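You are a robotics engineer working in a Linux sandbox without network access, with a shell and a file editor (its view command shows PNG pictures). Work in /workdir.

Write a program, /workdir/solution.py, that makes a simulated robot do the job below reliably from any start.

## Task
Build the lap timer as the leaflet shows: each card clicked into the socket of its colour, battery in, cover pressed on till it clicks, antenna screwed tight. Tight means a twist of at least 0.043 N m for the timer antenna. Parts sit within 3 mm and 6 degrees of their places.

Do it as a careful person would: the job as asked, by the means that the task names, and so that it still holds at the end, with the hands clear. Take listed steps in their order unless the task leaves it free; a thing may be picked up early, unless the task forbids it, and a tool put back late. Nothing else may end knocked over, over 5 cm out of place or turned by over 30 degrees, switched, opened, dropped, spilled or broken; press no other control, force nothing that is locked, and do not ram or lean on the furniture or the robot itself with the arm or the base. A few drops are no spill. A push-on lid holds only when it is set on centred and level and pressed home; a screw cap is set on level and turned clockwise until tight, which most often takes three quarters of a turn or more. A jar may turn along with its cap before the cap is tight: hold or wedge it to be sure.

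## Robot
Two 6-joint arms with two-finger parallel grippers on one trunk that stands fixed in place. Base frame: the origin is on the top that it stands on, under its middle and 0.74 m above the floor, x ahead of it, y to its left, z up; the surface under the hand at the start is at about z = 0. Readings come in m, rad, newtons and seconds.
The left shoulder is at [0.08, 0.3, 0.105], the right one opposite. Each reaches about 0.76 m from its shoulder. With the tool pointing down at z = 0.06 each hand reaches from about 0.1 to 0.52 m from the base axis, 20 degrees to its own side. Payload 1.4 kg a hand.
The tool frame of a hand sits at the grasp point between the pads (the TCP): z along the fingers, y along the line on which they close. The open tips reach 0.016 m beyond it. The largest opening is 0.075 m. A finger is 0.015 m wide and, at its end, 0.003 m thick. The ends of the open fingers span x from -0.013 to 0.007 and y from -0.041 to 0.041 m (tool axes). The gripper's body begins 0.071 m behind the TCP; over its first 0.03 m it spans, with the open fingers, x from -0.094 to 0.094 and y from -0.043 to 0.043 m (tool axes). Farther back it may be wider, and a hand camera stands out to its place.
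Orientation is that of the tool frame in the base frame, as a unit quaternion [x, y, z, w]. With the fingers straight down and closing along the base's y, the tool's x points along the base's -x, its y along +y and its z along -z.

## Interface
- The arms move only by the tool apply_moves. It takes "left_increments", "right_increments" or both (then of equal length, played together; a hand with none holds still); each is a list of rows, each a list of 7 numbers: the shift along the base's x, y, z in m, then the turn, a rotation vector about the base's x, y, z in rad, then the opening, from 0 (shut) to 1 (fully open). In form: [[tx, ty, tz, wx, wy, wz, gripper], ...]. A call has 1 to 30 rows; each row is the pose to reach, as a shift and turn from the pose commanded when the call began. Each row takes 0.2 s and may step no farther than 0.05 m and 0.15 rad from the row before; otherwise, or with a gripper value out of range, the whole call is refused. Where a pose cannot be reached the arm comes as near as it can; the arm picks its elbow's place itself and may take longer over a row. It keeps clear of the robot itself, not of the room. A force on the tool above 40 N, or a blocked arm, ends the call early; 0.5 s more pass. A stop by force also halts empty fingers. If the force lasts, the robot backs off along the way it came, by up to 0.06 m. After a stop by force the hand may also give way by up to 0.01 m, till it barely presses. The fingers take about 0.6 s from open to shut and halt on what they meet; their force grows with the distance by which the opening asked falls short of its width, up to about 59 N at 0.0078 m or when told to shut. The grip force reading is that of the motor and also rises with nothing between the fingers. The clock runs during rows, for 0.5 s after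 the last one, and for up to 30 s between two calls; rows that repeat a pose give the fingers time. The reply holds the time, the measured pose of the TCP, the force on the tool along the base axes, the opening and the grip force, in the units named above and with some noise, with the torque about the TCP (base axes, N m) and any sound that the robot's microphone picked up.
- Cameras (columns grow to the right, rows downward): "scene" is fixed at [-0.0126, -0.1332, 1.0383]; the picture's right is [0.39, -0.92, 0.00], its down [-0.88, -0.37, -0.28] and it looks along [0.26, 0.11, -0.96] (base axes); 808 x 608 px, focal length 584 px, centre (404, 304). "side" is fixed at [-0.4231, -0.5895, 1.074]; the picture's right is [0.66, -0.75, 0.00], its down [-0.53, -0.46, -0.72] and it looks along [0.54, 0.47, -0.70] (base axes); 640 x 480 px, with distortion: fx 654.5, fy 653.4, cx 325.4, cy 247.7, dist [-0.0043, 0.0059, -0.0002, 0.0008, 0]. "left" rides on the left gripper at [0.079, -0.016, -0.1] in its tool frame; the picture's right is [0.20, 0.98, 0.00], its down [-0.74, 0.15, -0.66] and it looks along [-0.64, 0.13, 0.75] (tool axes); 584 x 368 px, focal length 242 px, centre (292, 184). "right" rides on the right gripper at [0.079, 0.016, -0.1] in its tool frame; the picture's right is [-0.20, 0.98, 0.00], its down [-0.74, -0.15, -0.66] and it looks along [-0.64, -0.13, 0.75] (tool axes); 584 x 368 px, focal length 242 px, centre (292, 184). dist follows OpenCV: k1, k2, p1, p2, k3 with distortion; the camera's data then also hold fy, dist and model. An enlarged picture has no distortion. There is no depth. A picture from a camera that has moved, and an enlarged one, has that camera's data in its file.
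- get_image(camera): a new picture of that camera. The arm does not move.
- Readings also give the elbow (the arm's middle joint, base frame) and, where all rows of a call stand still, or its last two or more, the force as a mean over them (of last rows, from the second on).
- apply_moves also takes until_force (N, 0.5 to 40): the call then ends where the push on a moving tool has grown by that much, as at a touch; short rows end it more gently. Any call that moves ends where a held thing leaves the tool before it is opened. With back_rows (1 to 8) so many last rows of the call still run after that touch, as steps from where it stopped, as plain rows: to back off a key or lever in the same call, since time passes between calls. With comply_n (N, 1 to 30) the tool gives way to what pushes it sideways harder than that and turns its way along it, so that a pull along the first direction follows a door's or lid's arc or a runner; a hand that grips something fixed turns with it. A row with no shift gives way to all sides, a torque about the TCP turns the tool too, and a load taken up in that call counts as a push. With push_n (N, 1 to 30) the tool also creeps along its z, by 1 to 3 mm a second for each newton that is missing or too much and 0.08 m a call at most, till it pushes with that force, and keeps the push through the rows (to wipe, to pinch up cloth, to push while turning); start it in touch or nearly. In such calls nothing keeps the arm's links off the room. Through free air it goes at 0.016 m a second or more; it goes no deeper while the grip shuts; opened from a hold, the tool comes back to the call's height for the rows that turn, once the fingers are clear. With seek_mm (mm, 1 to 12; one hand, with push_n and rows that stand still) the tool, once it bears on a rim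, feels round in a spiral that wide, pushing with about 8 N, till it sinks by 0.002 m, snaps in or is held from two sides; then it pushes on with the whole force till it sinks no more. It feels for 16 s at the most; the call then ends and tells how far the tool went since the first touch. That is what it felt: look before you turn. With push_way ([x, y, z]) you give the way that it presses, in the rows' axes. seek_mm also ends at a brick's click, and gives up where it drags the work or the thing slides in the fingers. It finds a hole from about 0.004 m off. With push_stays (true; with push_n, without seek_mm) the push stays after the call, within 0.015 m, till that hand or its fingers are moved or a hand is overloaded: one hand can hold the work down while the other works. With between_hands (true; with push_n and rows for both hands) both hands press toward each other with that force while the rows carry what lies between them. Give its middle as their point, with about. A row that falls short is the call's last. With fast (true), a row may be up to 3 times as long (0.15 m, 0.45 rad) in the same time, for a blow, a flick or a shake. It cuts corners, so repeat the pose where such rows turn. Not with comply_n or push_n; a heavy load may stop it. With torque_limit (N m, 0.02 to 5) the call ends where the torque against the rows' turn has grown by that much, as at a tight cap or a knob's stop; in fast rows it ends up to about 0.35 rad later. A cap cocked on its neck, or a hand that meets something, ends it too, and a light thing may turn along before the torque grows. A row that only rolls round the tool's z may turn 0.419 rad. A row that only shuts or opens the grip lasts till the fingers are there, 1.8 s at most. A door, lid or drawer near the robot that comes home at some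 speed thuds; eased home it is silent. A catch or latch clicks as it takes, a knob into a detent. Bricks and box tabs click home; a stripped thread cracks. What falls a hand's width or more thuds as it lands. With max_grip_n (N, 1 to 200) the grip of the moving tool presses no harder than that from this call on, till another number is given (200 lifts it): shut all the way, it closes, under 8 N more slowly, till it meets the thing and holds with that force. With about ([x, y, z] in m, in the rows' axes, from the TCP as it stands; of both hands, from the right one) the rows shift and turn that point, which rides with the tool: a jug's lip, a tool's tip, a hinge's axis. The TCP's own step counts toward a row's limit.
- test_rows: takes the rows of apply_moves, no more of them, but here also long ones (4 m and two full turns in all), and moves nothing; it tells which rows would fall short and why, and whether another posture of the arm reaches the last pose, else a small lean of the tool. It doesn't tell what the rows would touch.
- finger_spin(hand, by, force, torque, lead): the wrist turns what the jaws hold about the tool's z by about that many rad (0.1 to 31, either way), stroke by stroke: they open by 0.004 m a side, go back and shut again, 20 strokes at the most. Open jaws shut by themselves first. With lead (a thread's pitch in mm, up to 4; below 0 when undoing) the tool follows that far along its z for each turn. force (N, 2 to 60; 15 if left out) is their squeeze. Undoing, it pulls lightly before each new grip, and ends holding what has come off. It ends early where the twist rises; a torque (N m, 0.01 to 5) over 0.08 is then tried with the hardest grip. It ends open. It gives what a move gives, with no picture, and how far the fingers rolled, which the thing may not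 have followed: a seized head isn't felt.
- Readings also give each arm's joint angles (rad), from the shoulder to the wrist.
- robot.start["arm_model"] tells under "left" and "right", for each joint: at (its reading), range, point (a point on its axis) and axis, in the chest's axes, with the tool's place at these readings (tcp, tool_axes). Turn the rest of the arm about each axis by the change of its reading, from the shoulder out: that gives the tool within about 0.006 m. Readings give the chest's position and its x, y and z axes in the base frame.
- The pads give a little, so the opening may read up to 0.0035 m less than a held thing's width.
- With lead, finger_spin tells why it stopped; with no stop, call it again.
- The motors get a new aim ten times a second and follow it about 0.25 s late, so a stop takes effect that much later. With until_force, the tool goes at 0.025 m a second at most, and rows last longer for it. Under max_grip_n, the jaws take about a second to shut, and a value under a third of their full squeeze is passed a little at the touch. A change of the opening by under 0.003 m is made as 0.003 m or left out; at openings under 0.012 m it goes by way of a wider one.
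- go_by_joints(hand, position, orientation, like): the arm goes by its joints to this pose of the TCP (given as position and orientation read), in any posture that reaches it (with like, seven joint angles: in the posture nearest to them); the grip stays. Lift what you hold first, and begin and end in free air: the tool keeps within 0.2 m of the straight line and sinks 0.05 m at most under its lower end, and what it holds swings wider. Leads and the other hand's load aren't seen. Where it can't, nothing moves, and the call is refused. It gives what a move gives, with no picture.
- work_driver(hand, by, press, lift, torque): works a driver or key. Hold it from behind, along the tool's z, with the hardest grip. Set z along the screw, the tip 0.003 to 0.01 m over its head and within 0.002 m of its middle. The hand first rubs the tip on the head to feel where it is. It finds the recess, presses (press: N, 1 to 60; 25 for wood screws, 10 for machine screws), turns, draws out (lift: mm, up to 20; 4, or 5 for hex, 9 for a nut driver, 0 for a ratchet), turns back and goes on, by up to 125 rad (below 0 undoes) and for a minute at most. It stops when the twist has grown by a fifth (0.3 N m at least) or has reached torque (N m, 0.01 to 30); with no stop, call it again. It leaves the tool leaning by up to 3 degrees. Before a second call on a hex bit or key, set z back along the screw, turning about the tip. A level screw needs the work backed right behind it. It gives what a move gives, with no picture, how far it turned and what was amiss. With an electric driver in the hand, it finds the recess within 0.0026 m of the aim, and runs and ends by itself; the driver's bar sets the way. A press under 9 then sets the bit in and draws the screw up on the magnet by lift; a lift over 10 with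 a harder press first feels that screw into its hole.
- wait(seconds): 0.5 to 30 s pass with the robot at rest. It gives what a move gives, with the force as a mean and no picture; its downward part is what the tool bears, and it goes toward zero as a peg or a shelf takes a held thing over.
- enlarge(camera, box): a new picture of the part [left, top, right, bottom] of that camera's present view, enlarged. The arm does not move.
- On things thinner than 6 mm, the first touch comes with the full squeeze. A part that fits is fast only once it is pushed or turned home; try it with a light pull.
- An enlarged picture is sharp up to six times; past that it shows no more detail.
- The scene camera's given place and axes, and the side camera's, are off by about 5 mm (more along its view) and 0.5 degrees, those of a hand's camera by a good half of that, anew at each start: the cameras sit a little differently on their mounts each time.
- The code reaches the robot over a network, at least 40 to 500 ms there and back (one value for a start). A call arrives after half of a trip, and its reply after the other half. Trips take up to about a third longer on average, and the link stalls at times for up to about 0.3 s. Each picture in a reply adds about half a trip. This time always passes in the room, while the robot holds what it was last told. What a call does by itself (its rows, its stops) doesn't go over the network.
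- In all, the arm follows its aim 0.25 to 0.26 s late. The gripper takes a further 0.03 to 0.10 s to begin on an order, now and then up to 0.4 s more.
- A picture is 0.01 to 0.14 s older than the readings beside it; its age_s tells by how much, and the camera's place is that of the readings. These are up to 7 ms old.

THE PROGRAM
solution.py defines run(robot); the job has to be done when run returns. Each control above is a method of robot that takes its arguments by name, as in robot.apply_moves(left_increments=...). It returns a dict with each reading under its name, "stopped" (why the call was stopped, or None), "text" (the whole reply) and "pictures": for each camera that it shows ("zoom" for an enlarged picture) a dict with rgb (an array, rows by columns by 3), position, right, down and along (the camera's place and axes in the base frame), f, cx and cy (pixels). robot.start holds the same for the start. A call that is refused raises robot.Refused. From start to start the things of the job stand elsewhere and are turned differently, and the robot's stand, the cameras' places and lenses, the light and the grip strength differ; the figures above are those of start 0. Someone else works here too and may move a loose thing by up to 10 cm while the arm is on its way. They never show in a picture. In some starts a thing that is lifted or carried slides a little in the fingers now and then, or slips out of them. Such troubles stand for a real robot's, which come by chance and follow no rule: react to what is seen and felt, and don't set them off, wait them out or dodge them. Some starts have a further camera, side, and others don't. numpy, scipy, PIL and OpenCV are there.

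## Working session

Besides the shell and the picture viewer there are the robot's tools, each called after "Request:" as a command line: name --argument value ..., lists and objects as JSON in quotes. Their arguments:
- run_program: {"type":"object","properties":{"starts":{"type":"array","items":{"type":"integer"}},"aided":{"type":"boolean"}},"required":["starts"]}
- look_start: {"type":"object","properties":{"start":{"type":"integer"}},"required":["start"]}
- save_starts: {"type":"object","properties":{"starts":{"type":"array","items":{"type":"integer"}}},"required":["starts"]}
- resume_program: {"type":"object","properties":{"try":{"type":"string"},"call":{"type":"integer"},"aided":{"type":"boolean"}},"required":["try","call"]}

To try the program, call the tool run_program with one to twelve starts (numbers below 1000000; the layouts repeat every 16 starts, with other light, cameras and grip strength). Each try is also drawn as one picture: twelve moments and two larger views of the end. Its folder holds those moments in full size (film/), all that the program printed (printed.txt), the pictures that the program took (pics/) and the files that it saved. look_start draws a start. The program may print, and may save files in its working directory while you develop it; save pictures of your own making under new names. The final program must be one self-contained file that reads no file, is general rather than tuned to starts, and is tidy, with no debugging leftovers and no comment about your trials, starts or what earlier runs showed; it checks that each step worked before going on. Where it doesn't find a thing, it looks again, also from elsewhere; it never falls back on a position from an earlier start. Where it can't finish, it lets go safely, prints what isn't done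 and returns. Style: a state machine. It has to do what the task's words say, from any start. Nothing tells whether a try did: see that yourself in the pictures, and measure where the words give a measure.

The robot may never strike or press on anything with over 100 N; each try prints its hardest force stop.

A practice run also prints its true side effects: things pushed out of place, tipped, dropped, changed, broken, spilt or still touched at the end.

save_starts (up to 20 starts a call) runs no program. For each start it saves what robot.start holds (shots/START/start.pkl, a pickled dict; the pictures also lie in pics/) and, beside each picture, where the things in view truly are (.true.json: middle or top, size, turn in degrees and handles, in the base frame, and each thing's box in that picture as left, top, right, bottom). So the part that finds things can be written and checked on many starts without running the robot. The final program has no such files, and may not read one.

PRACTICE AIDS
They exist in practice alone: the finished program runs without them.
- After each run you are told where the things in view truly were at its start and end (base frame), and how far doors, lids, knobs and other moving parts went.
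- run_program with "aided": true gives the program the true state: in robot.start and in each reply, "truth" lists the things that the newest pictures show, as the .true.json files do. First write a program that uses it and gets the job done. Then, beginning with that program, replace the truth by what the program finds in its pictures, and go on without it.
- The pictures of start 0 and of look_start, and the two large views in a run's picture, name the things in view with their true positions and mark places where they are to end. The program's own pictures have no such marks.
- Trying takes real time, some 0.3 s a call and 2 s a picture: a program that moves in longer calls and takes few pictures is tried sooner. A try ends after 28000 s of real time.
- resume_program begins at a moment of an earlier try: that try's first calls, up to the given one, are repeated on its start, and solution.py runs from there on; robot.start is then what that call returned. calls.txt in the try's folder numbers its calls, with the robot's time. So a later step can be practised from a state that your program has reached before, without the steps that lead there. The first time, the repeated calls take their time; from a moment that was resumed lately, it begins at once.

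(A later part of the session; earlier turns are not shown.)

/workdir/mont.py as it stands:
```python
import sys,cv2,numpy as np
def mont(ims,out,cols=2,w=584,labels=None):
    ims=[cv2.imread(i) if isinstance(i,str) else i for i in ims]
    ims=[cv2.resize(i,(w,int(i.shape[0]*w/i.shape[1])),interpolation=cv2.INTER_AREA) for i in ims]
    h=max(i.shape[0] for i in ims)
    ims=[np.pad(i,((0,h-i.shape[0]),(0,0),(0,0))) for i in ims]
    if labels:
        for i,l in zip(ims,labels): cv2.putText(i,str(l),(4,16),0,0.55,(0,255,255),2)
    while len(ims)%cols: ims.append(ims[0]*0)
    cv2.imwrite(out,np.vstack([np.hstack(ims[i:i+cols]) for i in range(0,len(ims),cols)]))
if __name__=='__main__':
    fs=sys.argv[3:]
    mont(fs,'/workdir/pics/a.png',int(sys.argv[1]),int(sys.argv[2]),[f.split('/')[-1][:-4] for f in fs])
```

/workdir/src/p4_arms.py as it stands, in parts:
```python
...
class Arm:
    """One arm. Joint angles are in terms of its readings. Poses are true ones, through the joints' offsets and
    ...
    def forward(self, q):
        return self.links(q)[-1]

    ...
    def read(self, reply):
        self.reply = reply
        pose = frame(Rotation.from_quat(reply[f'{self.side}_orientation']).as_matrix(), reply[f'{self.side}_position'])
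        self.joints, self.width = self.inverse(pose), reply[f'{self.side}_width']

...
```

```bash
cd /workdir && cat src/p2*.py; cat dev/pl1.py; cat dev/load.py dev/truth.py
```

```text
# ------------------------------------------------------------------------------------------ vision

BENCH = np.array([170., 140., 105.])  # every camera is balanced so that the wood has this colour
HUES = {  # paint: hue in degrees, tolerance, least saturation
    'wood': (57, 18, .11), 'red': (-3, 22, .2), 'orange': (45, 24, .28), 'yellow': (80, 17, .27), 'gold': (75, 22, .27),
    'green': (145, 30, .15), 'board': (150, 45, .08), 'blue': (-128, 30, .15), 'purple': (-58, 30, .15)}
NEUTRALS = {  # paint: brightness relative to the wood where it begins and is sure, most saturation
    'black': (.8, .55, .16), 'dark': (.7, .4, 1), 'white': (.6, .95, .135), 'grey': (.4, .6, .105)}

Fit = namedtuple('Fit', 'pose quality support')


def tints(rgb):
    r, g, b = np.moveaxis(rgb + 8, -1, 0)
    return (r - g) / (r + g), (g - b) / (g + b)


def likeness(rgb, paint):
    """How well balanced colours match a paint, from 0 to 1."""
    u, v = tints(rgb)
    saturation = np.hypot(u, v)
    if paint in NEUTRALS:
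        begins, sure, most = NEUTRALS[paint]
        return ramp(rgb.mean(-1) / BENCH.mean(), begins, sure) * ramp(saturation, most + .03, most - .03)
    hue, tolerance, least = HUES[paint]
    off = np.abs((np.arctan2(v, u) / DEG - hue + 180) % 360 - 180)
    return ramp(off, tolerance + 8, tolerance - 4) * ramp(saturation, least - .04, least + .06)


def white_balance(picture):
    """Channel gains for one camera. The wood is the commonest likely tint where its picture shows the bench."""
    rows, columns = np.mgrid[:picture['rgb'].shape[0]:3, :picture['rgb'].shape[1]:3]
    camera = camera_pose(picture)
    rays = np.dstack([columns - picture['cx'], rows - picture['cy'], np.full(rows.shape, picture['f'])]) @ camera[:3, :3].T
    spots = camera[:2, 3] + rays[..., :2] * camera[Z, 3] / np.maximum(-rays[..., Z:], 1)
    rgb = picture['rgb'][::3, ::3][np.all((spots > (.05, -.5)) & (spots < (.47, .5)), -1)].astype(float)
    rgb = rgb[rgb[:, 1] > 60]
    tint = np.transpose(tints(rgb))
    usual, trials = np.array(tints(BENCH)), tint[::len(tint) // 300 + 1]
    alike = np.linalg.norm(trials[:, None] - tint, axis=-1) < .04
    wood = alike[np.argmax(alike.sum(1) * np.exp(-np.sum((trials - usual) ** 2, 1) / .15 ** 2))]
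    return BENCH / np.median(rgb[wood], 0)


class Solid:
    """A convex piece of one paint: the hull of its corners, rounded outward by a radius."""

    def __init__(self, corners, paint, radius=0., outlined=True):
        self.corners, self.paint, self.radius = np.array(corners, float) * MM, paint, radius * MM
        self.pitch = 4 if paint == 'dark' else 1.2
        hull = ConvexHull(self.corners)
        _, first, face = np.unique(hull.equations.round(5), axis=0, return_index=True, return_inverse=True)
        face = face.ravel()
        self.planes = hull.equations[first]
        self.edges = [(*self.corners[np.delete(triangle, k)], self.planes[face[i], :3], self.planes[face[j], :3])
                      for i, (triangle, near) in enumerate(zip(hull.simplices, hull.neighbors))
                      for k, j in enumerate(near) if outlined and j > i and face[i] != face[j]]


def box(x, y, z, paint, radius=0., outlined=True):
    spans = [(min(span) + radius, max(span) - radius) for span in (x, y, z)]
    return Solid(list(itertools.product(*spans)), paint, radius, outlined)


def lathe(profile, paint, radius=0., x=0., sides=16, outlined=True):
    """A round piece about an upright axis, from (radius, height) pairs."""
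    angles = np.arange(sides) * 2 * np.pi / sides
    return Solid([(x + r * np.cos(a), r * np.sin(a), z) for r, z in profile for a in angles], paint, radius, outlined)


class Shape:
    """What a thing looks like. The paint of its first solid is the one that is searched for."""

    def __init__(self, solids):
        self.solids = solids
        self.paints = np.array([solid.paint for solid in solids] + [''])
        self.corners = np.vstack([solid.corners for solid in solids])
        rows = []
        for k, solid in enumerate(solids):
            for a, b, left, right in solid.edges:
                length = np.linalg.norm(b - a)
                count = min(int(length / (solid.pitch * MM)), 24)
                rows += [(*(a + (b - a) * (i + 1) / (count + 1)), *((b - a) / length), *left, *right, solid.radius, k)
                         for i in range(count)]
        rows = np.reshape(rows, (-1, 14))
        self.points, self.along, self.left, self.right = np.split(rows[:, :12], 4, axis=1)
        self.radius, self.owner = rows[:, 12:13], rows[:, 13].astype(int)

    def cast(self, eye, points, grow=0.):
        """For rays from the eye through points: the solid hit first (or -1) and where (1 is at the point)."""
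        rays = points - eye
        first, which = np.full(len(points), np.inf), np.full(len(points), -1)
        for k, solid in enumerate(self.solids):
            slope = rays @ solid.planes[:, :3].T
            gap = .75 * solid.radius + grow - solid.planes[:, 3] - solid.planes[:, :3] @ eye
            cut = gap / np.where(np.abs(slope) < 1e-12, 1e-12, slope)
            enter, leave = np.where(slope < 0, cut, -np.inf).max(1), np.where(slope >= 0, cut, np.inf).min(1)
            hit = (enter < leave) & (enter > 0) & (enter < first)
            first[hit], which[hit] = enter[hit], k
        return which, first

    def outline(self, eye):
        """Points at which one paint ends as seen from the eye: place, tangent, normal and the two paints."""
        rays = self.points - eye
        i = np.nonzero(np.sum(rays * self.left, 1) * np.sum(rays * self.right, 1) < 0)[0]
        out = np.cross(self.along[i], rays[i])
        out *= (np.sign(np.sum(out * (self.left[i] + self.right[i]), 1)) / np.linalg.norm(out, axis=1))[:, None]
        points = self.points[i] + out * self.radius[i]
        inner = self.cast(eye, points - out * (.5 * MM + .25 * self.radius[i]))[0]
        outer = self.cast(eye, points + out * .6 * MM)[0]
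        shown = (inner == self.owner[i]) & (self.paints[inner] != self.paints[outer])
        return [a[shown] for a in (points, self.along[i], out, self.paints[inner], self.paints[outer])]


class View:
    """A picture with its camera's pose. Screens (shape, pose, margin) and balls, both in the camera's frame,
    hide parts of it."""

    def __init__(self, picture, gains, pose, screens=(), balls=np.zeros((0, 4))):
        self.rgb = cv2.GaussianBlur((picture['rgb'] * gains).astype(np.float32), (0, 0), .8)
        self.focal = np.array([picture['f'], picture.get('fy') or picture['f']])
        self.centre = np.array([picture['cx'], picture['cy']])
        self.size = np.array(self.rgb.shape[1::-1])
        self.pose, self.screens, self.balls = pose, list(screens), balls

    def pixel(self, seen):
        """Where points in the camera's frame lie in the picture."""
        return self.centre + self.focal * seen[..., :2] / np.maximum(seen[..., 2:], MM)

    def shows(self, pixels, border=2):
        return np.all((pixels > border) & (pixels < self.size - border), -1)

    def uncovered(self, seen, others=()):
        """Which points, given in the camera's frame, are in the picture with nothing before them."""
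        distance = np.linalg.norm(seen, axis=1, keepdims=True)
        along = seen / distance @ self.balls[:, :3].T
        behind = (along > 0) & (along < distance) & (np.sum(self.balls[:, :3] ** 2, 1) - along ** 2 < self.balls[:, 3] ** 2)
        free = self.shows(self.pixel(seen), 4) & (seen[:, Z] > 20 * MM) & ~behind.any(1)
        for screen, place, margin in self.screens + [(shape, inv(self.pose) @ pose, .5 * MM) for shape, pose in others]:
            free &= screen.cast(inv(place)[:3, 3], carry(inv(place), seen), margin)[1] > 1
        return free

    def colours(self, pixels):
        pixels = np.clip(pixels - .5, -10, 10000).astype(np.float32)
        return cv2.remap(self.rgb, pixels[..., 0], pixels[..., 1], cv2.INTER_LINEAR, borderMode=cv2.BORDER_REPLICATE)


def camera_pose(picture):
    axes = np.array([picture['right'], picture['down'], picture['along']]).T
    return frame(Rotation.from_matrix(axes).as_matrix(), picture['position'])


def measure_edges(view, shape, pose, reach, others):
    """Looks across the expected outline for the real one. Gives, for each point, how it moves with the
    pose (pixels per twist), how far off it is (pixels), how clear it is, and the pixels per metre."""
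    placed = inv(view.pose) @ pose
    points, along, out, inner, outer = shape.outline(inv(placed)[:3, 3])
    seen = carry(placed, points)
    keep = view.uncovered(seen, others)
    if keep.sum() < 6:
        return None
    points, along, out, inner, outer, seen = (a[keep] for a in (points, along, out, inner, outer, seen))
    pixels = view.pixel(seen)
    tangent = view.pixel(carry(placed, points + .1 * MM * along)) - pixels
    tangent /= np.linalg.norm(tangent, axis=1, keepdims=True) + 1e-12
    normal = tangent @ [[0, 1], [-1, 0]]
    normal *= np.sign(np.sum(normal * (view.pixel(carry(placed, points + .1 * MM * out)) - pixels), 1))[:, None]

    scale = view.focal[0] / np.median(seen[:, Z])
    far = int(np.clip(reach * scale, 3, 60))
    steps = np.arange(-far - 3, far + 4)
    lines = pixels[:, None] + normal[:, None] * steps[:, None]
    rgb = np.mean([view.colours(lines + k * tangent[:, None]) for k in (-1.5, 0, 1.5)], 0)
    contrast = np.linalg.norm(rgb[:, 3:-1] - rgb[:, 1:-3], axis=-1)
    before, after = (rgb[:, :-6] + rgb[:, 1:-5]) / 2, (rgb[:, 6:] + rgb[:, 5:-1]) / 2
    here = contrast[:, 1:-1]
    clear = np.minimum(here / (12 + .12 * before.mean(-1)), 1) * view.shows(lines[:, 3:-3])
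    clear *= (here >= contrast[:, :-2]) & (here > contrast[:, 2:])
    for paint in set(inner):
        k = inner == paint
        if paint == 'dark':
            clear[k] *= ramp(before[k].sum(-1) / (after[k].sum(-1) + 1), .9, .7)
        else:
            clear[k] *= likeness(before[k], paint) * (1 - .85 * likeness(after[k], paint))
    for paint in set(outer) - {''}:
        k = outer == paint
        clear[k] *= .4 + .6 * likeness(after[k], paint)
    i, j = np.arange(len(points)), np.argmax(clear * np.exp(-.5 * (steps[3:-3] / far) ** 2) * (1 + here / 200), 1)
    a, b, c = (contrast[i, j + k] for k in range(3))
    off = steps[3:-3][j] + np.clip(.5 * (a - c) / np.minimum(a - 2 * b + c, -1e-6), -.5, .5)

    pull = np.c_[normal, -np.sum(normal * seen[:, :2], 1) / seen[:, Z]] * view.focal[0] / seen[:, 2:] @ placed[:3, :3]
    return np.c_[pull, np.cross(points, pull)], off, clear[i, j], np.full(len(off), scale)


def converge(views, shape, guess, pose, freedom, reach, others):
    """Moves a shape from a pose until its outline matches the views, looking less far in each round."""
    for far in np.r_[np.geomspace(reach, .8, 7), .8]:
        found = [measure_edges(view, shape, pose, far * MM, others) for view in views]
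        if not any(found):
            return Fit(guess, 0., 0)
        slope, off, clear, scale = (np.concatenate(a) for a in zip(*filter(None, found)))
        drift, step = untwist(inv(guess) @ pose), np.zeros(6)
        for width in np.geomspace(max(.7 * far, .2), .2, 6):
            noise = np.maximum(.7, width * MM * scale)
            weight = clear / (1 + ((off - slope @ step) / noise) ** 2) ** 2 / (2 * noise) ** 2
            step = np.linalg.solve(slope.T @ (slope * weight[:, None]) + np.diag(freedom ** -2),
                                   slope.T @ (weight * off) - drift / freedom ** 2)
        pose = pose @ twist(step)
    good = (clear > .15) & (np.abs(off - slope @ step) < np.maximum(1.2, .35 * MM * scale))
    return Fit(pose, good.mean(), int(good.sum()))


def fit(views, shape, guess, doubt, reach=6, others=(), enough=.85):
    """The pose in which a shape matches the views. The doubt about the guess is along and about its own
    axes (mm, degrees), and others may hide the shape. A poor match is tried again from around the guess."""
    freedom = np.array(doubt) * np.repeat([MM, DEG], 3)
    best = converge(views, shape, guess, guess, freedom, reach, others)
    for factor, axis in itertools.product((1, -1, 2, -2), np.nonzero(np.array(doubt) >= 3)[0]):
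        if best.quality > enough:
            break
        trial = converge(views, shape, guess, guess @ twist(factor * freedom * np.eye(6)[axis]), freedom, reach, others)
        if trial.quality > best.quality + .06 and trial.support > best.support:
            best = trial
    return best


def grid(half, cell):
    xs, ys = np.meshgrid(*(np.arange(-round(h / cell), round(h / cell) + 1) * cell for h in half))
    return np.stack([xs, ys, 0 * xs], -1)


def match_tile(view, shape, centre, half, attitudes, cell):
    """Slides the shape over a level patch. Gives for each place its best score, attitude and position."""
    eye = view.pose[:3, 3] - centre

    def shadow(points):
        return (eye + (points - eye) * eye[Z] / np.maximum(eye[Z] - points[:, Z:], 20 * MM))[:, :2]

    rim = max(round(6 * MM / cell), 3)
    extent = np.max([np.abs(shadow(carry(attitude, shape.corners))).max(0) for attitude in attitudes], 0)
    columns, rows = (np.minimum(extent, .4) / cell).astype(int) + rim + 2
    area = grid(half + cell * np.array([columns, rows]), cell) + centre
    seen = carry(inv(view.pose), area)
    rgb, shown = view.colours(view.pixel(seen)), view.shows(view.pixel(seen)) & (seen[..., Z] > 20 * MM)
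    paints = list(dict.fromkeys(shape.paints[:-1]))
    maps = [(likeness(rgb, paint) * shown).astype(np.float32) for paint in paints + ['wood']]
    if maps[0].sum() < 10:
        return None

    def share(evidence, mask):
        return cv2.matchTemplate(evidence, (mask / max(mask.sum(), 1)).astype(np.float32), cv2.TM_CCORR)

    scores = []
    for attitude in attitudes:
        stencil = np.zeros((2 * rows + 1, 2 * columns + 1), np.uint8)
        for solid in sorted(shape.solids, key=lambda solid: attitude[Z, :3] @ solid.corners.mean(0)):
            hull = cv2.convexHull((16 * (shadow(carry(attitude, solid.corners)) / cell + (columns, rows))).astype(np.int32))
            cv2.fillConvexPoly(stencil, hull, 1 + paints.index(solid.paint), shift=4)
        around = cv2.dilate(stencil, np.ones((2 * rim + 1,) * 2)).astype(bool) & ~cv2.dilate(stencil, None).astype(bool)
        score = share(maps[0], stencil == 1) * (1 - share(maps[0], around)) * (.2 + .8 * share(maps[-1], around))
        others = [k for k in range(1, len(paints)) if np.any(stencil == k + 1)]
        if others:
            score *= .3 + .7 * np.mean([share(maps[k], stencil == k + 1) for k in others], 0)
        scores.append(score)
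    return np.max(scores, 0).ravel(), np.argmax(scores, 0).ravel(), area[rows:-rows, columns:-columns].reshape(-1, 3)


def search(view, shape, region, height, attitudes, cell, keep=1, spacing=15 * MM):
    """The best (score, pose) pairs for a shape whose origin lies at a height within a region (low, high)."""
    low, high = np.array(region, float)
    depth = max(np.abs(carry(attitude, shape.corners)[:, Z]).max() for attitude in attitudes)
    counts = np.ceil((high - low) / max(3 * cell * (view.pose[Z, 3] - height) / depth, .1)).astype(int)
    half = (high - low) / counts / 2
    centres = [np.r_[low + half * (2 * np.array(k) + 1), height] for k in np.ndindex(*counts)]
    tiles = list(filter(None, (match_tile(view, shape, centre, half, attitudes, cell) for centre in centres)))
    if not tiles:
        return []
    scores, chosen, places = (np.concatenate(a) for a in zip(*tiles))
    found = []
    while len(found) < keep and scores.max() > .04:
        best = scores.argmax()
        found.append((scores[best], frame(origin=places[best]) @ attitudes[chosen[best]]))
        scores[np.linalg.norm(places - places[best], axis=1) < spacing] = 0
    return found


from load import *
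from truth import *
import os
class R:
    class Refused(Exception): pass
def setup(n):
    r=R(); r.start=start(n); job=Job(r); tr={}
    for k in range(n%16,56,16): tr={**truth(k),**tr}
    for a in job.arms: a.joints=a.aim=REST.copy()
    for t in job.things:
        if t is job.timer: continue
        w=[x for name,x in tr.items() if t.name.split()[0] in name and 'broken' not in name and 'leaflet' not in name and 'thumb' not in name]
        if not w: print('no truth',t.name); continue
        w=w[0]; t.pose=frame(origin=(*w['centre'][:2],t.height))@turn(Z,w['yaw']*DEG)
        if getattr(t,'kind','')=='card':
            t.pose=t.pose@shift(-3.7)
            if w['tilt']!=90: t.pose[2,3]=w['centre'][2]+.001
    for name,w in tr.items():
        if 'leaflet' in name: t=make_leaflet(); t.pose=frame(origin=(*w['centre'][:2],0))@turn(Z,(w['yaw']+90)*DEG)@shift(-97); job.things.append(t)
        if 'guard' in name: t=make_rig(); t.pose=frame(origin=(*w['centre'][:2],.1)); job.things.append(t)
    TM=pickle.load(open('timers.pkl','rb')) if os.path.exists('timers.pkl') else {}
    if n%16 not in TM:
        best=[]
        for k in range(n%16,56,16):
          for cam in ('scene','side'):
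            p=start(k)['pictures'][cam]; v=View(p,white_balance([p]),camera_pose(p)); best+=search(v,job.timer.shape,BENCH_AREA,0,job.timer.attitudes,job.timer.cell)
        P=max(best,key=lambda b:b[0])[1]; TM[n%16]=P@turn(Z,np.pi); pickle.dump(TM,open('timers.pkl','wb'))
    job.timer.pose=TM[n%16]
    return job
def simulate(job):
    out=''; pl=job.planner
    for part in job.parts:
        if part.pose is None: continue
        out+=f' |{part.name[:3]}'
        try:
            for k in range(4):
                g=pl.best_grip(part); arm=g.arm; out+=f' {arm.side[0].upper()}{g.score:.0f}'+('' if g.tool[2,2]<-.99 else 't')
                arm.opening=arm.width=g.opening; q=arm.solve([shift(z=HOVER)@g.tool])[0]; arm.route(q); arm.joints=q
                arm.held,arm.in_hand=part,g.in_hand; arm.opening=0; arm.width=g.width
                if g.direct: break
                tool=pl.free_place(arm); arm.route(arm.solve([shift(z=HOVER)@tool])[0]); part.pose=tool@g.in_hand; arm.held=None; arm.joints=REST
            L,Rr=job.arms
            if part.kind=='card':
                a,b=pl.meeting(); Rr.route(a); Rr.joints=a; L.opening=L.width=.026; L.route(b); L.joints=b; Rr.held=None; Rr.joints=Rr.solve([Rr.tool@shift(z=-STANDOFF)])[0]; L.held,L.in_hand=part,inv(FACE_GRIP); L.opening=0; L.width=.011
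            seat=pl.seat_for(part,L.in_hand); qs=L.solve(stroke(seat@inv(L.in_hand),(lead_in(part),0)),spare=0); Rr.route(REST); Rr.joints=REST; L.route(qs[0]); L.joints=qs[0]; q=pl.lookout(part,seat)
            if q is None: out+=' NOLOOK'
            else: Rr.route(q); Rr.joints=q
            part.pose=seat; part.fitted=True
        except Trouble as e: out+=f' !!{e}'
        for a in job.arms: a.held=None; a.joints=REST
    return out
if __name__=='__main__':
  for n in map(int,sys.argv[1:]):
    job=setup(n); t0=time.time()
    print(n,job.timer.pose[:2,3].round(2),[len(vantages(a,job.timer.pose[:3,3],(.2,.28 if a.sign>0 else .38))) for a in job.arms],simulate(job),f'{time.time()-t0:.0f}s',flush=True)
import sys,pickle,time; sys.path.append('/workdir')
from mont import mont
import glob
for f in sorted(glob.glob('/workdir/src/p*.py')): exec(compile(open(f).read(),f,'exec'))
np.set_printoptions(precision=4,suppress=True,linewidth=200)
def draw(view,shape,pose,im=None,others=()):
    if im is None: im=np.clip(view.rgb,0,255).astype(np.uint8)[...,::-1].copy()
    placed=inv(view.pose)@pose; pts=shape.outline(inv(placed)[:3,3])[0]; seen=carry(placed,pts)
    keep=view.uncovered(seen,others)
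    e=measure_edges(view,shape,pose,1*MM,others)
    if e is None: return im
    for u,o,k,s in zip(view.pixel(seen[keep]),*e[1:]):
        cv2.circle(im,tuple(int(a) for a in (u-.5)*16),12,(255,255,0) if k>.15 and abs(o)<max(1.2,.35*MM*s) else (255,0,255),-1,cv2.LINE_AA,4)
    return im
import json,glob,pickle
def truth(n):
    out={}
    for f in sorted(glob.glob(f'/workdir/shots/{n}/**/*.true.json',recursive=True)):
        for t in json.load(open(f))['things']: out.setdefault(t['name']+('2' if t['name']=='black thumb nut' and t['name'] in out and out[t['name']]['centre']!=t['centre'] else ''),t)
    return out
def start(n): return pickle.load(open(f'/workdir/shots/{n}/start.pkl','rb'))
```

```bash
cd /workdir && ls runs | tail -20 && grep -v "fit#" runs/020_start0/log.txt | cut -c1-260 | sed -n 1,90p
```

```text
011_start7
012_start4
013_start4
014_start4
015_start4
016_start4
017_start11
017_start15
017_start4
017_start6
018_start11
019_start11
020_start0
020_start10
020_start12
020_start15
020_start3
020_start5
020_start7
020_start9
SURVEY  call=0 t=0 real=1
  things [('timer', [287, 139, 2, -90]), ('holder', [404, 133, 0, 90]), ('red card', [474, 141, 5, 73]), ('yellow card', [315, -67, 6, -165]), ('green card', [345, 164, 5, 102]), ('blue card', [408, 290, 6, 75]), ('white card', [249, -31, 6, -81]), ('battery',
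CALIBRATE  call=25 t=6 real=80
  offsets [(array([-0. ,  0.5,  0.6, -1.8, -0.9,  0. ]), array([-9.7, -0.7, -3.1,  0.2, -1.2,  0.2])), (array([-0.3,  0.2,  0.5,  0.1, -0.4,  2.8]), array([-5.8, -4.5, -2.7, -0.1, -0.5, -0.2]))] timer [287.3 138.8   2.   -0.   -0.  -90.4]
CHOOSE  call=59 t=81 real=141
APPROACH red card call=61 t=89 real=146
    grip plan left score 5.6 direct False open 0.044 tilt 0 [0.475 0.144 0.017]
    grip plan left score 5.6 direct False open 0.044 tilt 0 [0.475 0.144 0.017]
GRASP red card call=63 t=95 real=152
    grip left 0 -> 0.0291 27.6
LAY_DOWN red card call=69 t=103 real=159
    grip left 0.044 -> 0.0442 0.1
APPROACH red card call=76 t=114 real=169
    grip plan right score 9.9 direct True open 0.044 tilt 0 [0.163 0.109 0.017]
    grip plan right score 9.9 direct True open 0.044 tilt 0 [0.163 0.109 0.017]
GRASP red card call=80 t=127 real=180
    grip right 0 -> 0.0291 27.0
HAND_OVER red card call=86 t=135 real=186
    grip left 0 -> 0.0099 59.3
    grip right 0.046 -> 0.0462 0.1
ALIGN red card call=100 t=153 real=205
PRESS red card call=117 t=174 real=225
   down [-4.6  0.5 -0.6 -0.2  0.2  0.2] [1.0, -0.5, 5.1]
    note left 178.3 ['heard: snap'] None
   pushed {'push_n': 20} [ 1.8  0.1 -0.4 -0.1 -0.1  0.7] [2.8, -0.2, 19.7]
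    note left 179.3 ['stops so far: 1, the hardest at 40 N', 'stopped in row 2 (left hand): the force on the tool passed its limit at 40 N (the readings are from after the stop); the commanded pose is now the measured one'] stopped in row 2 (left hand): the fo
    grip left 0.019 -> 0.0189 0.1
    note left 180.8 ['stops so far: 1, the hardest at 40 N'] None
CHECK red card call=121 t=181 real=230
   check 0.5294117647058824 [ 0.6  0.1 -0.1  1.2 -0.5  0. ]
CHOOSE red card call=123 t=181 real=235
    note left 184.3 ['stops so far: 1, the hardest at 40 N'] None
    note left 186.9 ['stops so far: 1, the hardest at 40 N'] None
    note right 191.1 ['stops so far: 1, the hardest at 40 N'] None
APPROACH yellow card call=127 t=191 real=241
    grip plan left score 5.9 direct False open 0.044 tilt 0 [ 0.31  -0.068  0.018]
    note left 198.6 ['stops so far: 1, the hardest at 40 N'] None
    note left 199.4 ['stops so far: 1, the hardest at 40 N'] None
    grip plan left score 5.9 direct False open 0.044 tilt 0 [ 0.31  -0.068  0.018]
GRASP yellow card call=130 t=199 real=249
    note left 201.2 ['stops so far: 1, the hardest at 40 N'] None
    note left 202.4 ['stops so far: 1, the hardest at 40 N'] None
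    note left 203.3 ['stops so far: 1, the hardest at 40 N'] None
    note left 204.0 ['stops so far: 1, the hardest at 40 N'] None
    note left 206.8 ['stops so far: 1, the hardest at 40 N'] None
    grip left 0 -> 0.0291 27.8
    note left 208.4 ['stops so far: 1, the hardest at 40 N'] None
LAY_DOWN yellow card call=137 t=208 real=255
    note left 215.6 ['stops so far: 1, the hardest at 40 N'] None
    note left 217.6 ['stops so far: 1, the hardest at 40 N'] None
    note left 218.5 ['stops so far: 1, the hardest at 40 N'] None
    note left 219.3 ['stops so far: 1, the hardest at 40 N'] None
    note left 220.5 ['stops so far: 1, the hardest at 40 N'] None
    grip left 0.044 -> 0.0442 0.1
    note left 222.2 ['stops so far: 1, the hardest at 40 N'] None
APPROACH yellow card call=144 t=222 real=265
    grip plan right score 9.9 direct True open 0.044 tilt 0 [ 0.338 -0.053  0.018]
    note left 226.8 ['stops so far: 1, the hardest at 40 N'] None
    note right 230.4 ['stops so far: 1, the hardest at 40 N'] None
    grip plan right score 9.9 direct True open 0.044 tilt 0 [ 0.338 -0.053  0.017]
GRASP yellow card call=147 t=230 real=271
    note right 232.3 ['stops so far: 1, the hardest at 40 N'] None
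    note right 233.4 ['stops so far: 1, the hardest at 40 N'] None
    note right 234.2 ['stops so far: 1, the hardest at 40 N'] None
    note right 234.9 ['stops so far: 1, the hardest at 40 N'] None
    note right 235.7 ['stops so far: 1, the hardest at 40 N'] None
    note right 236.5 ['stops so far: 1, the hardest at 40 N'] None
    note right 237.2 ['stops so far: 1, the hardest at 40 N'] None
    note right 238.0 ['stops so far: 1, the hardest at 40 N'] None
    note right 240.6 ['stops so far: 1, the hardest at 40 N'] None
    grip right 0 -> 0.0291 26.7
    note right 242.3 ['stops so far: 1, the hardest at 40 N'] None
HAND_OVER yellow card call=158 t=242 real=279
    note right 246.3 ['stops so far: 1, the hardest at 40 N'] None
    note left 249.9 ['stops so far: 1, the hardest at 40 N'] None
    note left 252.2 ['stops so far: 1, the hardest at 40 N'] None
    note left 253.0 ['stops so far: 1, the hardest at 40 N'] None
    note left 254.4 ['stops so far: 1, the hardest at 40 N'] None
    note left 255.1 ['stops so far: 1, the hardest at 40 N'] None
    note left 257.3 ['stops so far: 1, the hardest at 40 N'] None
    grip left 0 -> 0.0101 59.7
    note right 258.5 ['stops so far: 1, the hardest at 40 N'] None
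    grip right 0.046 -> 0.0462 0.1
    note right 260.2 ['stops so far: 1, the hardest at 40 N'] None
    note left 261.4 ['stops so far: 1, the hardest at 40 N'] None
ALIGN yellow card call=172 t=261 real=298
    note right 264.9 ['stops so far: 1, the hardest at 40 N'] None
    note left 268.4 ['stops so far: 1, the hardest at 40 N'] None
    note right 273.1 ['stops so far: 1, the hardest at 40 N'] None
    note left 275.2 ['stops so far: 1, the hardest at 40 N'] None
```

```bash
cd /workdir && sed -n 115,123p runs/020_start0/calls.txt | cut -c1-400; python3 dev/plays.py 020_start0 172 186 | cut -c1-220; cat dev/plays.py
```

```text
115 172.6 s apply_moves
116 173.4 s apply_moves
117 174.2 s apply_moves
118 175.7 s apply_moves
119 178.3 s apply_moves
120 179.3 s apply_moves
121 180.8 s apply_moves
122 180.9 s enlarge
123 181.3 s enlarge
172.6 left 1 at [287.3 204.9  60.5] aim [289.6 205.2  60.8] lead mrad [-5.6 -0.2 -2.3 -4.8 -0.8  7.7] open 0 q [0.3 0.1 1.9 1.1 1.6 0.3]
173.4 left 1 at [289.  205.4  60.4] aim [286.2 204.7  60.7] lead mrad [ 6.1 -9.8 10.  -0.8  0.1  1.5] open 0 q [0.3 0.2 1.9 1.1 1.6 0.3]
174.2 left 5 at [288.2 204.5  60.2] aim [285.8 205.2  47.4] lead mrad [  0.6  17.8  34.8 -39.    0.1  -0.1] open 0 q [0.3 0.2 1.9 1.1 1.6 0.3]
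175.7 left 10 at [288.4 205.6  55.5] aim [285.8 205.2  47.4] lead mrad [  2.2  14.3  19.9 -19.9  -4.4  -0.7] open 0 q [0.3 0.2 1.9 1.1 1.6 0.3]
178.3 left 2 at [287.9 205.5  49.1] aim [287.9 205.5  49.1] lead mrad [0. 0. 0. 0. 0. 0.] open 19 q [0.3 0.2 2.  1.  1.6 0.3]
179.3 left 5 at [283.2 207.   29.5] aim [284.7 206.2  68. ] lead mrad [   0.   -51.  -103.   142.1    0.     0. ] open 19 q [0.3 0.2 2.  1.  1.6 0.3]
184.3 left 10 at [284.2 206.4  62.7] aim [191.5 445.2 228.9] lead mrad [-1124.8  -755.1   -15.7    67.9   -14.6  -301.2] open 19 q [0.3 0.2 1.9 1.1 1.6 0.3]
# usage: plays.py run t0 t1 : tool poses, aim and reached
exec(open('/workdir/dev/load.py').read())
run=glob.glob('/workdir/runs/*'+sys.argv[1])[-1]; t0,t1=map(float,sys.argv[2:4])
P=pickle.load(open(run+'/plays.pkl','rb')); A={}
for s in ('left','right'):
    a=Arm.__new__(Arm); a.sign=1 if s=='left' else -1; A[s]=a
np.set_printoptions(precision=1,suppress=True,linewidth=200)
for p in P:
    if t0<=p['clock']<=t1:
        a=A[p['side']]; T=lambda q:(p['correction']@a.forward(q+p['offsets']))
        print('%.1f'%p['clock'],p['side'],len(p['qs']),'at',T(p['start'])[:3,3]*1000,'aim',T(p['qs'][-1])[:3,3]*1000,'lead mrad',(p['qs'][-1]-p['start'])*1000,'open %.0f'%(p['opening']*1000), 'q', (p['start']*10).round(0)/10)
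```

```bash
cd /workdir && cat > dev/sink.py <<'E'
exec(open('/workdir/dev/load.py').read())
import re
np.set_printoptions(precision=1,suppress=True,linewidth=200)
A={}
for s in ('left','right'):
    a=Arm.__new__(Arm); a.sign=1 if s=='left' else -1; A[s]=a
for run in sys.argv[1:]:
    P=pickle.load(open('/workdir/runs/'+run+'/plays.pkl','rb')); out=[]
    for i,p in enumerate(P[:-3]):
        if p['side']=='left' and len(p['qs'])==10 and np.ptp(p['qs'],axis=0).max()==0 and not (len(P[i+1]['qs'])==10):
            a=A['left']; T=lambda p,q:(p['correction']@a.forward(q+p['offsets']))[:3,3]*1000
            b,c,d=P[i+1],P[i+2],[x for x in P[i+3:] if x['side']=='left'][:1]
            print(run,p['held'][0][:5],'%.0f'%p['clock'],'opened',T(b,c['start'])-T(b,b['start']),'lifted',T(b,d[0]['start'])-T(b,b['start']) if d else '')
E
python3 dev/sink.py 020_start0 020_start5 020_start12 020_start15; grep -h "pushed" runs/020_start{0,12}/log.txt | cut -c1-150
```

```text
020_start0 red c 176 opened [ -4.7   1.5 -19.5] lifted [-4.   1.4 13.8]
020_start0 yello 282 opened [ -4.7   1.9 -18.8] lifted [-4.5  2.4 -5.5]
020_start5 red c 174 opened [ -1.9   0.9 -16.5] lifted [-0.2  0.5  4.5]
020_start5 yello 274 opened [ -1.    1.2 -16.6] lifted [0.4 0.3 4.4]
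020_start5 green 369 opened [ -0.9   0.9 -17.8] lifted [0.8 1.  1.6]
020_start5 blue  471 opened [ -0.9   0.8 -18.4] lifted [ 0.1  1.2 -1.3]
020_start5 white 574 opened [ -1.2   1.5 -18.1] lifted [0.3 1.1 0.2]
020_start5 batte 676 opened [53.8 41.6 72.1] lifted [0.1 3.  7.7]
020_start5 batte 715 opened [ 4.5 44.6 87.3] lifted [-0.2  1.5  6.1]
020_start5 batte 752 opened [ -0.1   0.4 -10.8] lifted [-0.2 -1.  12.6]
020_start5 cover 811 opened [ -0.5   2.1 -18.4] lifted [-0.1  1.3 -0.4]
020_start12 red c 194 opened [-0.   0.2  1.3] lifted [-3.1  1.6 11.1]
020_start12 yello 275 opened [-0.1  0.3  1.5] lifted [-2.2  1.1  9.5]
020_start12 green 394 opened [-0.   0.1  1.7] lifted [-1.5  2.   9.8]
020_start12 blue  523 opened [0.1 0.5 1.2] lifted [-1.4  1.5  7.7]
020_start12 white 616 opened [0.7 0.6 1.4] lifted [-1.1  2.9  5.9]
020_start12 batte 687 opened [-0.5  0.3  0.9] lifted [-0.7  2.  19. ]
020_start12 cover 783 opened [-0.5 -0.3  1.2] lifted [ 2.2 -0.5  6.3]
020_start15 red c 197 opened [ -4.3  -0.9 -18. ] lifted [-2.8 -0.4 -0.3]
020_start15 yello 345 opened [  1.3   0.8 -17.4] lifted [1.2 0.4 1.3]
020_start15 green 443 opened [ -6.2   0.  -17.7] lifted [-5.2  0.3  0.4]
020_start15 blue  542 opened [ -4.3   0.3 -17.7] lifted [-3.1  0.1 -0.9]
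020_start15 white 648 opened [ -1.9   0.5 -18.6] lifted [-0.7  0.6 -0.5]
020_start15 batte 710 opened [-0.8  0.2  0.7] lifted [ 0.5  1.5 24.1]
020_start15 cover 772 opened [-0.6 -0.1  0.8] lifted [ 2.5  1.7 15.7]
020_start15 cover 817 opened [  0.7   0.2 -18.9] lifted [ 2.4 -0.3 -0.1]
   pushed {'push_n': 20} [ 1.8  0.1 -0.4 -0.1 -0.1  0.7] [2.8, -0.2, 19.7]
   pushed {'push_n': 20} [ 1.5 -0.1  0.9  0.1 -0.3  0.3] [2.5, -0.2, 18.6]
   pushed {'push_n': 20} [ 1.8  0.3  0.2 -0.2 -0.3  0.4] [2.0, -0.9, 20.0]
   pushed {'push_n': 20} [ 1.9 -0.6  0.7 -0.2 -0.4  0.2] [2.2, 0.3, 20.7]
   pushed {'push_n': 20} [ 2.  -0.4  0.9  0.  -0.4  0.4] [1.6, 0.8, 19.3]
   pushed {'push_n': 20} [ 1.9 -0.1  0.4 -0.  -0.5  0.6] [2.2, 0.3, 18.9]
   pushed {'push_n': 20} [ 2.2  0.1  0.5 -0.2 -1.   0. ] [2.6, 1.2, 18.6]
   pushed {'push_n': 12} [-0.1  0.8 -1.1 -0.5  0.5 -0.1] [0.0, -1.4, 10.2]
   pushed {'push_n': 22} [-0.1  0.7 -2.6 -0.2 -0.  -0. ] [-0.3, -2.2, 20.4]
   pushed [ 0.2  0.3  2.6  0.1 -0.   0.1] [1.9, -0.6, 5.4]
```

```bash
cd /workdir && for s in 9 5; do echo == $s; awk '/^APPROACH battery/{f=1} /^APPROACH cover/{f=0} f' runs/020_start$s/log.txt | grep -v "stops so far: [0-9]*, the hardest at [0-9]* N'\] None" | cut -c1-200 | grep -v "timer q" | head -60; done
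```

```text
== 9
APPROACH battery call=340 t=688 real=661
    grip plan right score 6.0 direct False open 0.038 tilt 0 [ 0.306 -0.225  0.027]
      fit#132 [133] battery q 0.77 n 117 moved [ 0.9  0.4 -0.8  1.7 -0.5  3. ] at [ 304.5 -228.5   10.2] 1.1s
      fit#133 [133] battery q 0.76 n 115 moved [ 0.1  4.  -0.9  1.6 -0.5 -0.4] at [ 304.6 -228.5   10.1] 1.0s
    grip plan right score 6.0 direct False open 0.038 tilt 0 [ 0.306 -0.225  0.027]
GRASP battery call=342 t=692 real=667
    grip right 0 -> 0.0234 30.5
      fit#134 [134] battery q 0.90 n 77 moved [-1.8  0.3 -1.3  0.3 -0.8  0.3] at [ 306.9 -225.7   49.1] 0.0s
LAY_DOWN battery call=349 t=705 real=675
      fit#135 [135] battery q 0.95 n 82 moved [ 0.1 -0.1  0.1 -0.2 -0.3 -0.2] at [241.8 -58.6  53.3] 0.0s
    grip right 0.038 -> 0.0382 0.1
APPROACH battery call=355 t=717 real=688
    grip plan left score 10.0 direct True open 0.038 tilt 0 [ 0.242 -0.06   0.027]
      fit#136 [136] battery q 0.70 n 106 moved [ 0.4 -0.5 -0.  -0.2  0.1 -0.1] at [243.6 -58.7  11. ] 1.8s
      fit#137 [136] battery q 0.77 n 117 moved [-1.2 -0.7  0.3  3.  -0.   1. ] at [243.8 -58.6  11.3] 2.0s
    grip plan left score 10.0 direct True open 0.038 tilt 0 [ 0.242 -0.06   0.027]
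GRASP battery call=358 t=728 real=701
    grip left 0 -> 0.023 31.7
      fit#138 [137] battery q 0.79 n 71 moved [-2.2 -0.4  0.7  0.4  0.   0.2] at [243.4 -59.4  46.7] 0.5s
ALIGN battery call=364 t=741 real=709
      fit#139 [138] battery q 0.88 n 79 moved [-0.3 -0.   0.3 -0.1 -0.2 -0. ] at [194.5  70.9  70.2] 0.0s
      fit#142 [139, 140] battery q 0.64 n 95 moved [-0.5 -0.1  0.7  0.   0.7  0.1] at [192.5  72.6  39.5] 1.9s
PRESS battery call=377 t=767 real=732
   tucked [ 1.5  0.2  8.5 -0.5  0.3 -0.1] [-0.3, -2.0, 4.0]
   down [ 1.3  0.   7.7  0.2 -1.   0.1] [0.1, -0.5, 7.2]
   pushed {'push_n': 12} [ 0.9  0.2  7.1  0.5 -1.4  0.2] [0.0, -0.7, 11.2]
   pushed {'push_n': 19} [ 0.   0.7  5.3  0.7 -1.4  0.2] [-0.9, 0.9, 18.3]
  !! Trouble('the battery did not go home')
RECOVER battery call=384 t=785 real=745
ALIGN battery call=385 t=787 real=746
      fit#143 [141] battery q 0.87 n 78 moved [ 0.9  0.1 -0.7 -0.5 -4.1 -0.2] at [193.8  71.6  67.9] 0.0s
      fit#146 [142, 143] battery q 0.66 n 92 moved [-0.7 -0.1  1.   0.2  1.   0.5] at [193.   71.9  39.7] 1.0s
PRESS battery call=403 t=818 real=774
   tucked [ 1.4  1.1  8.8 -0.5  0.1 -0. ] [1.0, -1.3, 3.5]
   down [ 1.3  0.5  7.7  0.6 -0.2 -0.1] [1.4, -2.1, 8.8]
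   pushed {'push_n': 12} [ 1.2  0.4  7.1  0.9 -0.7 -0.1] [0.4, -0.7, 11.3]
   pushed {'push_n': 19} [ 0.1  0.8  5.2  1.1 -1.  -0.1] [-0.1, 0.2, 17.3]
  !! Trouble('the battery did not go home')
RECOVER battery call=411 t=838 real=790
ALIGN battery call=412 t=840 real=792
      fit#147 [144] battery q 0.83 n 74 moved [ 1.1  0.1 -1.1 -0.6 -4.  -0.3] at [194.3  70.6  67.8] 0.5s
      fit#150 [145, 146] battery q 0.68 n 98 moved [-0.7 -0.1  1.   0.3  0.5  0.1] at [193.2  70.8  40.2] 1.4s
PRESS battery call=427 t=866 real=819
   tucked [-0.5  0.9  2.9 -0.6  0.9  0.1] [0.4, -1.2, -0.7]
   down [-0.5  0.2  0.7  0.2 -0.   0. ] [1.4, -1.1, 0.7]
   pushed {'push_n': 12} [-0.5  0.9 -1.1  1.  -0.7 -0. ] [0.8, -2.8, 10.5]
    grip left 0.032 -> 0.0324 0.1
CHECK battery call=435 t=884 real=836
      fit#153 [147, 148] battery q 0.65 n 75 moved [-0.3  0.2 -0.2 -0.1 -0.9 -0.8] at [194.   72.5  23.8] 1.7s
   check 0.6521739130434783 [-0.3  0.2 -0.2 -0.1 -0.9 -0.8]
CHOOSE battery call=437 t=884 real=840
== 5
APPROACH battery call=362 t=591 real=642
    grip plan right score 4.6 direct False open 0.038 tilt 34 [ 0.022 -0.114  0.028]
      fit#125 [121] battery q 0.82 n 125 moved [-6.4  0.6  0.4 -0.6 -0.7 -8.3] at [  15.  -108.5   11.4] 1.0s
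    grip plan right score 4.6 direct False open 0.038 tilt 34 [ 0.022 -0.114  0.028]
GRASP battery call=364 t=599 real=651
    grip right 0 -> 0.023 30.1
      fit#126 [122] battery q 0.92 n 99 moved [-1.7  0.7 -0.3  0.4 -0.3 -0.1] at [  20.1 -112.7   49.7] 0.0s
LAY_DOWN battery call=370 t=608 real=658
      fit#127 [123] battery q 0.86 n 93 moved [-0.3  0.   0.1  0.1  0.3  0. ] at [263.8 -64.8  47.5] 0.0s
    grip right 0.038 -> 0.038 0.1
APPROACH battery call=378 t=622 real=671
    grip plan left score 10.0 direct True open 0.038 tilt 0 [ 0.27  -0.06   0.027]
      fit#128 [124] battery q 0.79 n 121 moved [-1.1 -0.7 -1.1 -0.9  0.7 -4.7] at [271.  -59.2   9.9] 0.9s
      fit#129 [124] battery q 0.82 n 125 moved [ 2.5 -0.5 -1.1 -0.8  0.7  0.1] at [271.  -59.2   9.9] 1.3s
    grip plan left score 10.0 direct True open 0.038 tilt 0 [ 0.27  -0.06   0.027]
GRASP battery call=381 t=629 real=680
    grip left 0 -> 0.0231 29.9
      fit#130 [125] battery q 0.85 n 75 moved [ 0.1  0.1 -0.7 -0.1  0.2 -0. ] at [269.2 -58.7  47.4] 0.0s
ALIGN battery call=388 t=640 real=686
      fit#131 [126] battery q 0.76 n 68 moved [-0.4 -0.2 -1.7 -0.3 -1.5  0.1] at [184.9  62.   67.8] 0.4s
      fit#134 [127, 128] battery q 0.63 n 103 moved [-0.5  0.   0.5 -0.4  0.   0.2] at [184.   63.3  39.6] 1.7s
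PRESS battery call=401 t=663 real=714
   tucked [ 1.   0.2  9.  -0.3  0.   0.2] [0.8, -1.9, 3.7]
   down [ 1.  -0.2  8.2  0.5 -0.1 -0.2] [1.2, -2.1, 10.3]
   pushed {'push_n': 12} [ 0.7 -0.2  7.8  0.6 -0.3 -0.1] [1.0, -2.6, 11.5]
   pushed {'push_n': 19} [ 0.6  0.2  7.1  0.9 -0.6 -0.1] [0.0, -1.4, 18.9]
  !! Trouble('the battery did not go home')
RECOVER battery call=407 t=678 real=727
ALIGN battery call=408 t=680 real=728
      fit#135 [129] battery q 0.83 n 74 moved [ 0.4 -0.  -0.1 -0.3  1.1 -0.2] at [184.7  62.5  66.9] 0.6s
      fit#138 [130, 131] battery q 0.62 n 99 moved [-0.4  0.   0.3 -0.1 -0.6  0.4] at [184.1  63.5  39.9] 1.7s
PRESS battery call=421 t=699 real=750
    note left 709.9 ['left hand out of reach, approached as far as the arm can: row 11 (row 11: the arm would meet the other arm; short by 0.003 m and 0.0 rad)'] None
   tucked [-2.1  0.7  9.6 -7.3  5.3  0.1] [0.5, -1.9, 3.0]
    note left 712.1 ['left hand out of reach, approached as far as the arm can: row 2 (row 2: the arm would meet the other arm; short by 0.003 m and 0.07 rad)'] None
   down [-3.   0.5  9.7 -8.4  6.3 -0.3] [-0.3, 2.3, 1.8]
   pushed {'push_n': 12} [-2.   1.2  7.7 -8.4  5.9 -0. ] [1.5, -2.4, 12.6]
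   pushed {'push_n': 19} [-2.2  1.2  7.  -8.2  5.8 -0.1] [1.4, -2.6, 18.1]
  !! Trouble('the battery did not go home')
RECOVER battery call=436 t=717 real=764
ALIGN battery call=437 t=719 real=765
      fit#139 [132] battery q 0.78 n 69 moved [ 0.6 -0.  -0.3 -0.2 -0.4 -0.5] at [184.1  61.1  69.3] 0.3s
      fit#142 [133, 134] battery q 0.61 n 97 moved [-0.7  0.   0.5 -0.1 -1.1  0.4] at [184.4  63.1  38.9] 1.5s
PRESS battery call=454 t=741 real=790
   tucked [ 0.1  1.9  2.8 -0.1  0.7 -0. ] [1.1, -3.3, -0.8]
   down [ 0.6  0.7  0.9  0.1 -0.4  0.2] [0.9, -1.3, -1.0]
   pushed {'push_n': 12} [ 0.6  0.5 -0.7  0.5 -0.9  0.1] [1.1, -2.6, 11.9]
    grip left 0.032 -> 0.0322 0.0
CHECK battery call=462 t=757 real=805
      fit#145 [135, 136] battery q 0.76 n 133 moved [ 0.  -0.4 -0.3  0.2 -0.2 -0.9] at [185.6  61.7  23.7] 0.1s
   check 0.7556818181818182 [ 0.  -0.4 -0.3  0.2 -0.2 -0.9]
CHOOSE battery call=464 t=757 real=807
```

```bash
cd /workdir && cat > dev/lag.py <<'E'
import pickle,sys,numpy as np
np.set_printoptions(precision=1,suppress=True,linewidth=200)
for run in sys.argv[1:]:
    P=pickle.load(open('/workdir/runs/'+run+'/plays.pkl','rb'))
    for side in ('left','right'):
        Q=[p for p in P if p['side']==side]; L=[[] for _ in range(6)]; S=[[] for _ in range(6)]
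        for a,b in zip(Q,Q[1:]):
            if np.ptp(a['qs'],axis=0).max()==0 and len(a['qs'])>1: continue
            d=b['start']-a['start']; lag=(a['qs'][-1]-b['start'])
            if np.abs(lag).max()>.022 or len(a['qs'])>3: continue
            for j in range(6):
                if abs(d[j])>.0015: L[j].append(lag[j]*np.sign(d[j])*1000)
                elif abs(d[j])<.0005: S[j].append(abs(lag[j])*1000)
        print(run,side,' | '.join('%4.1f %4.1f %4.1f (%4.1f)'%(*np.percentile(l,(15,50,85)),np.percentile(s,95) if s else 0) for l,s in zip(L,S) if l))
E
python3 dev/lag.py 020_start{0,3,5,7,9,10,12,15} 2>&1 | tail -20; grep -n "blocked" runs/020_start12/log.txt | head; grep -n "^ALIGN\|^SET_ON\|^SCREW" runs/020_start12/log.txt | tail -5
```

```text
020_start0 left -2.0  2.1  5.1 ( 0.8) | -1.8  6.3 12.0 (19.0) | -2.6  5.5  8.9 ( 2.8) | -0.9  3.1  8.1 ( 5.0) | -0.1  3.9  7.0 ( 6.6) | -0.9  2.2  5.5 ( 5.8)
020_start0 right -1.0  3.3  4.9 ( 1.5) | -1.3  5.8 16.0 (12.3) | -0.5  4.8  8.0 (18.8) | -8.2  3.4  7.0 (13.9) | -6.4  5.6 10.5 (13.7) | -1.9  5.9  8.2 ( 7.5)
020_start3 left 
020_start3 right 
020_start5 left -1.4  1.8  4.8 ( 3.9) | -0.3  7.3 13.0 (12.3) | -0.9  6.3 10.9 (12.2) | -1.3  3.9  8.5 ( 1.4) | -1.2  4.1  7.0 ( 7.1) | -1.8  3.4  6.4 ( 4.7)
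020_start5 right -1.7  1.2  5.1 ( 0.9) |  1.0  6.9 11.0 ( 2.0) |  0.9  5.2  8.4 (10.0) | -1.4  4.4  7.4 ( 0.0) |  2.0  4.2  7.7 ( 6.9) | -2.6  3.1  6.2 ( 0.6)
020_start7 left -1.8  1.7  4.7 ( 1.4) |  0.2  7.4 11.3 (14.2) |  1.1  5.7 10.0 (11.2) | -2.9  3.0  7.8 (15.0) | -1.2  3.0  6.0 ( 7.6) | -1.8  3.6  6.9 ( 7.5)
020_start7 right  1.7  3.6  4.3 ( 1.4) |  6.8 10.1 13.2 ( 1.9) | -3.3  2.9  8.5 ( 1.7) | -3.2  3.7  6.8 ( 0.0) |  2.2  4.1  7.1 ( 0.7) |  1.0  2.4  4.9 ( 9.2)
020_start9 left -1.5  2.1  4.9 ( 2.4) |  3.7  7.2 11.1 (11.1) |  2.4  5.7 10.0 ( 8.8) | -2.1  4.1  8.8 ( 4.4) | -0.6  3.9  6.6 ( 7.7) | -0.8  2.8  7.6 ( 6.6)
020_start9 right  0.5  2.2  5.4 ( 0.8) | -0.4  6.8 11.2 ( 0.0) | -1.6  4.4  8.9 ( 2.2) | -0.2  4.4  7.5 ( 0.0) | -2.3  3.4  4.2 ( 0.6) | -0.8  3.5  6.3 ( 0.0)
020_start10 left -1.5  2.3  6.1 ( 1.3) |  0.4  7.7 13.7 (17.3) | -0.9  7.1 10.9 (14.6) | -2.2  4.6 10.5 (14.2) | -0.9  3.9  7.1 ( 1.5) | -2.3  3.4  6.7 ( 8.8)
020_start10 right -3.8  3.5 10.4 (17.1) |  4.4  8.5 11.5 (12.4) | -2.2  6.6 15.6 ( 2.7) | -1.1  6.2 13.6 (14.6) | -3.4  3.7  6.7 ( 5.7) | -3.6  3.2  8.1 (10.6)
020_start12 left -1.9  1.3  3.8 ( 1.6) |  1.9  7.9 12.7 (10.8) |  0.1  5.9 11.5 (14.6) | -2.1  2.9  7.6 (11.0) | -2.1  4.4  8.2 ( 9.3) | -0.9  3.5  6.5 ( 7.3)
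020_start12 right  1.1  2.2  3.5 ( 0.0) |  2.4  8.2 13.5 (13.5) | -1.1  6.4 12.9 (16.9) | -0.1  4.8  8.7 ( 0.0) |  0.2  4.0  6.5 ( 6.3) |  0.2  2.9  6.9 ( 2.1)
020_start15 left -2.7  1.8  5.0 ( 6.1) | -0.2  7.3 11.0 (11.2) |  2.5  6.6  9.2 ( 8.9) | -1.9  3.5  7.6 ( 8.2) | -2.2  2.2  6.5 ( 9.3) | -1.9  2.0  5.9 ( 1.7)
020_start15 right  0.2  1.9  3.2 ( 0.4) |  3.9  8.0 13.2 (11.2) |  0.3  6.5 10.7 ( 0.0) |  0.8  3.0  8.6 ( 0.0) | -3.1  2.6  4.6 ( 1.4) | -0.3  4.0  8.4 ( 0.7)
289:  !! Blocked('the left hand is blocked')
234:ALIGN battery call=346 t=653 real=670
267:ALIGN cover call=398 t=752 real=756
313:ALIGN antenna call=473 t=876 real=890
317:SET_ON antenna call=487 t=894 real=910
319:SCREW antenna call=489 t=898 real=913
```

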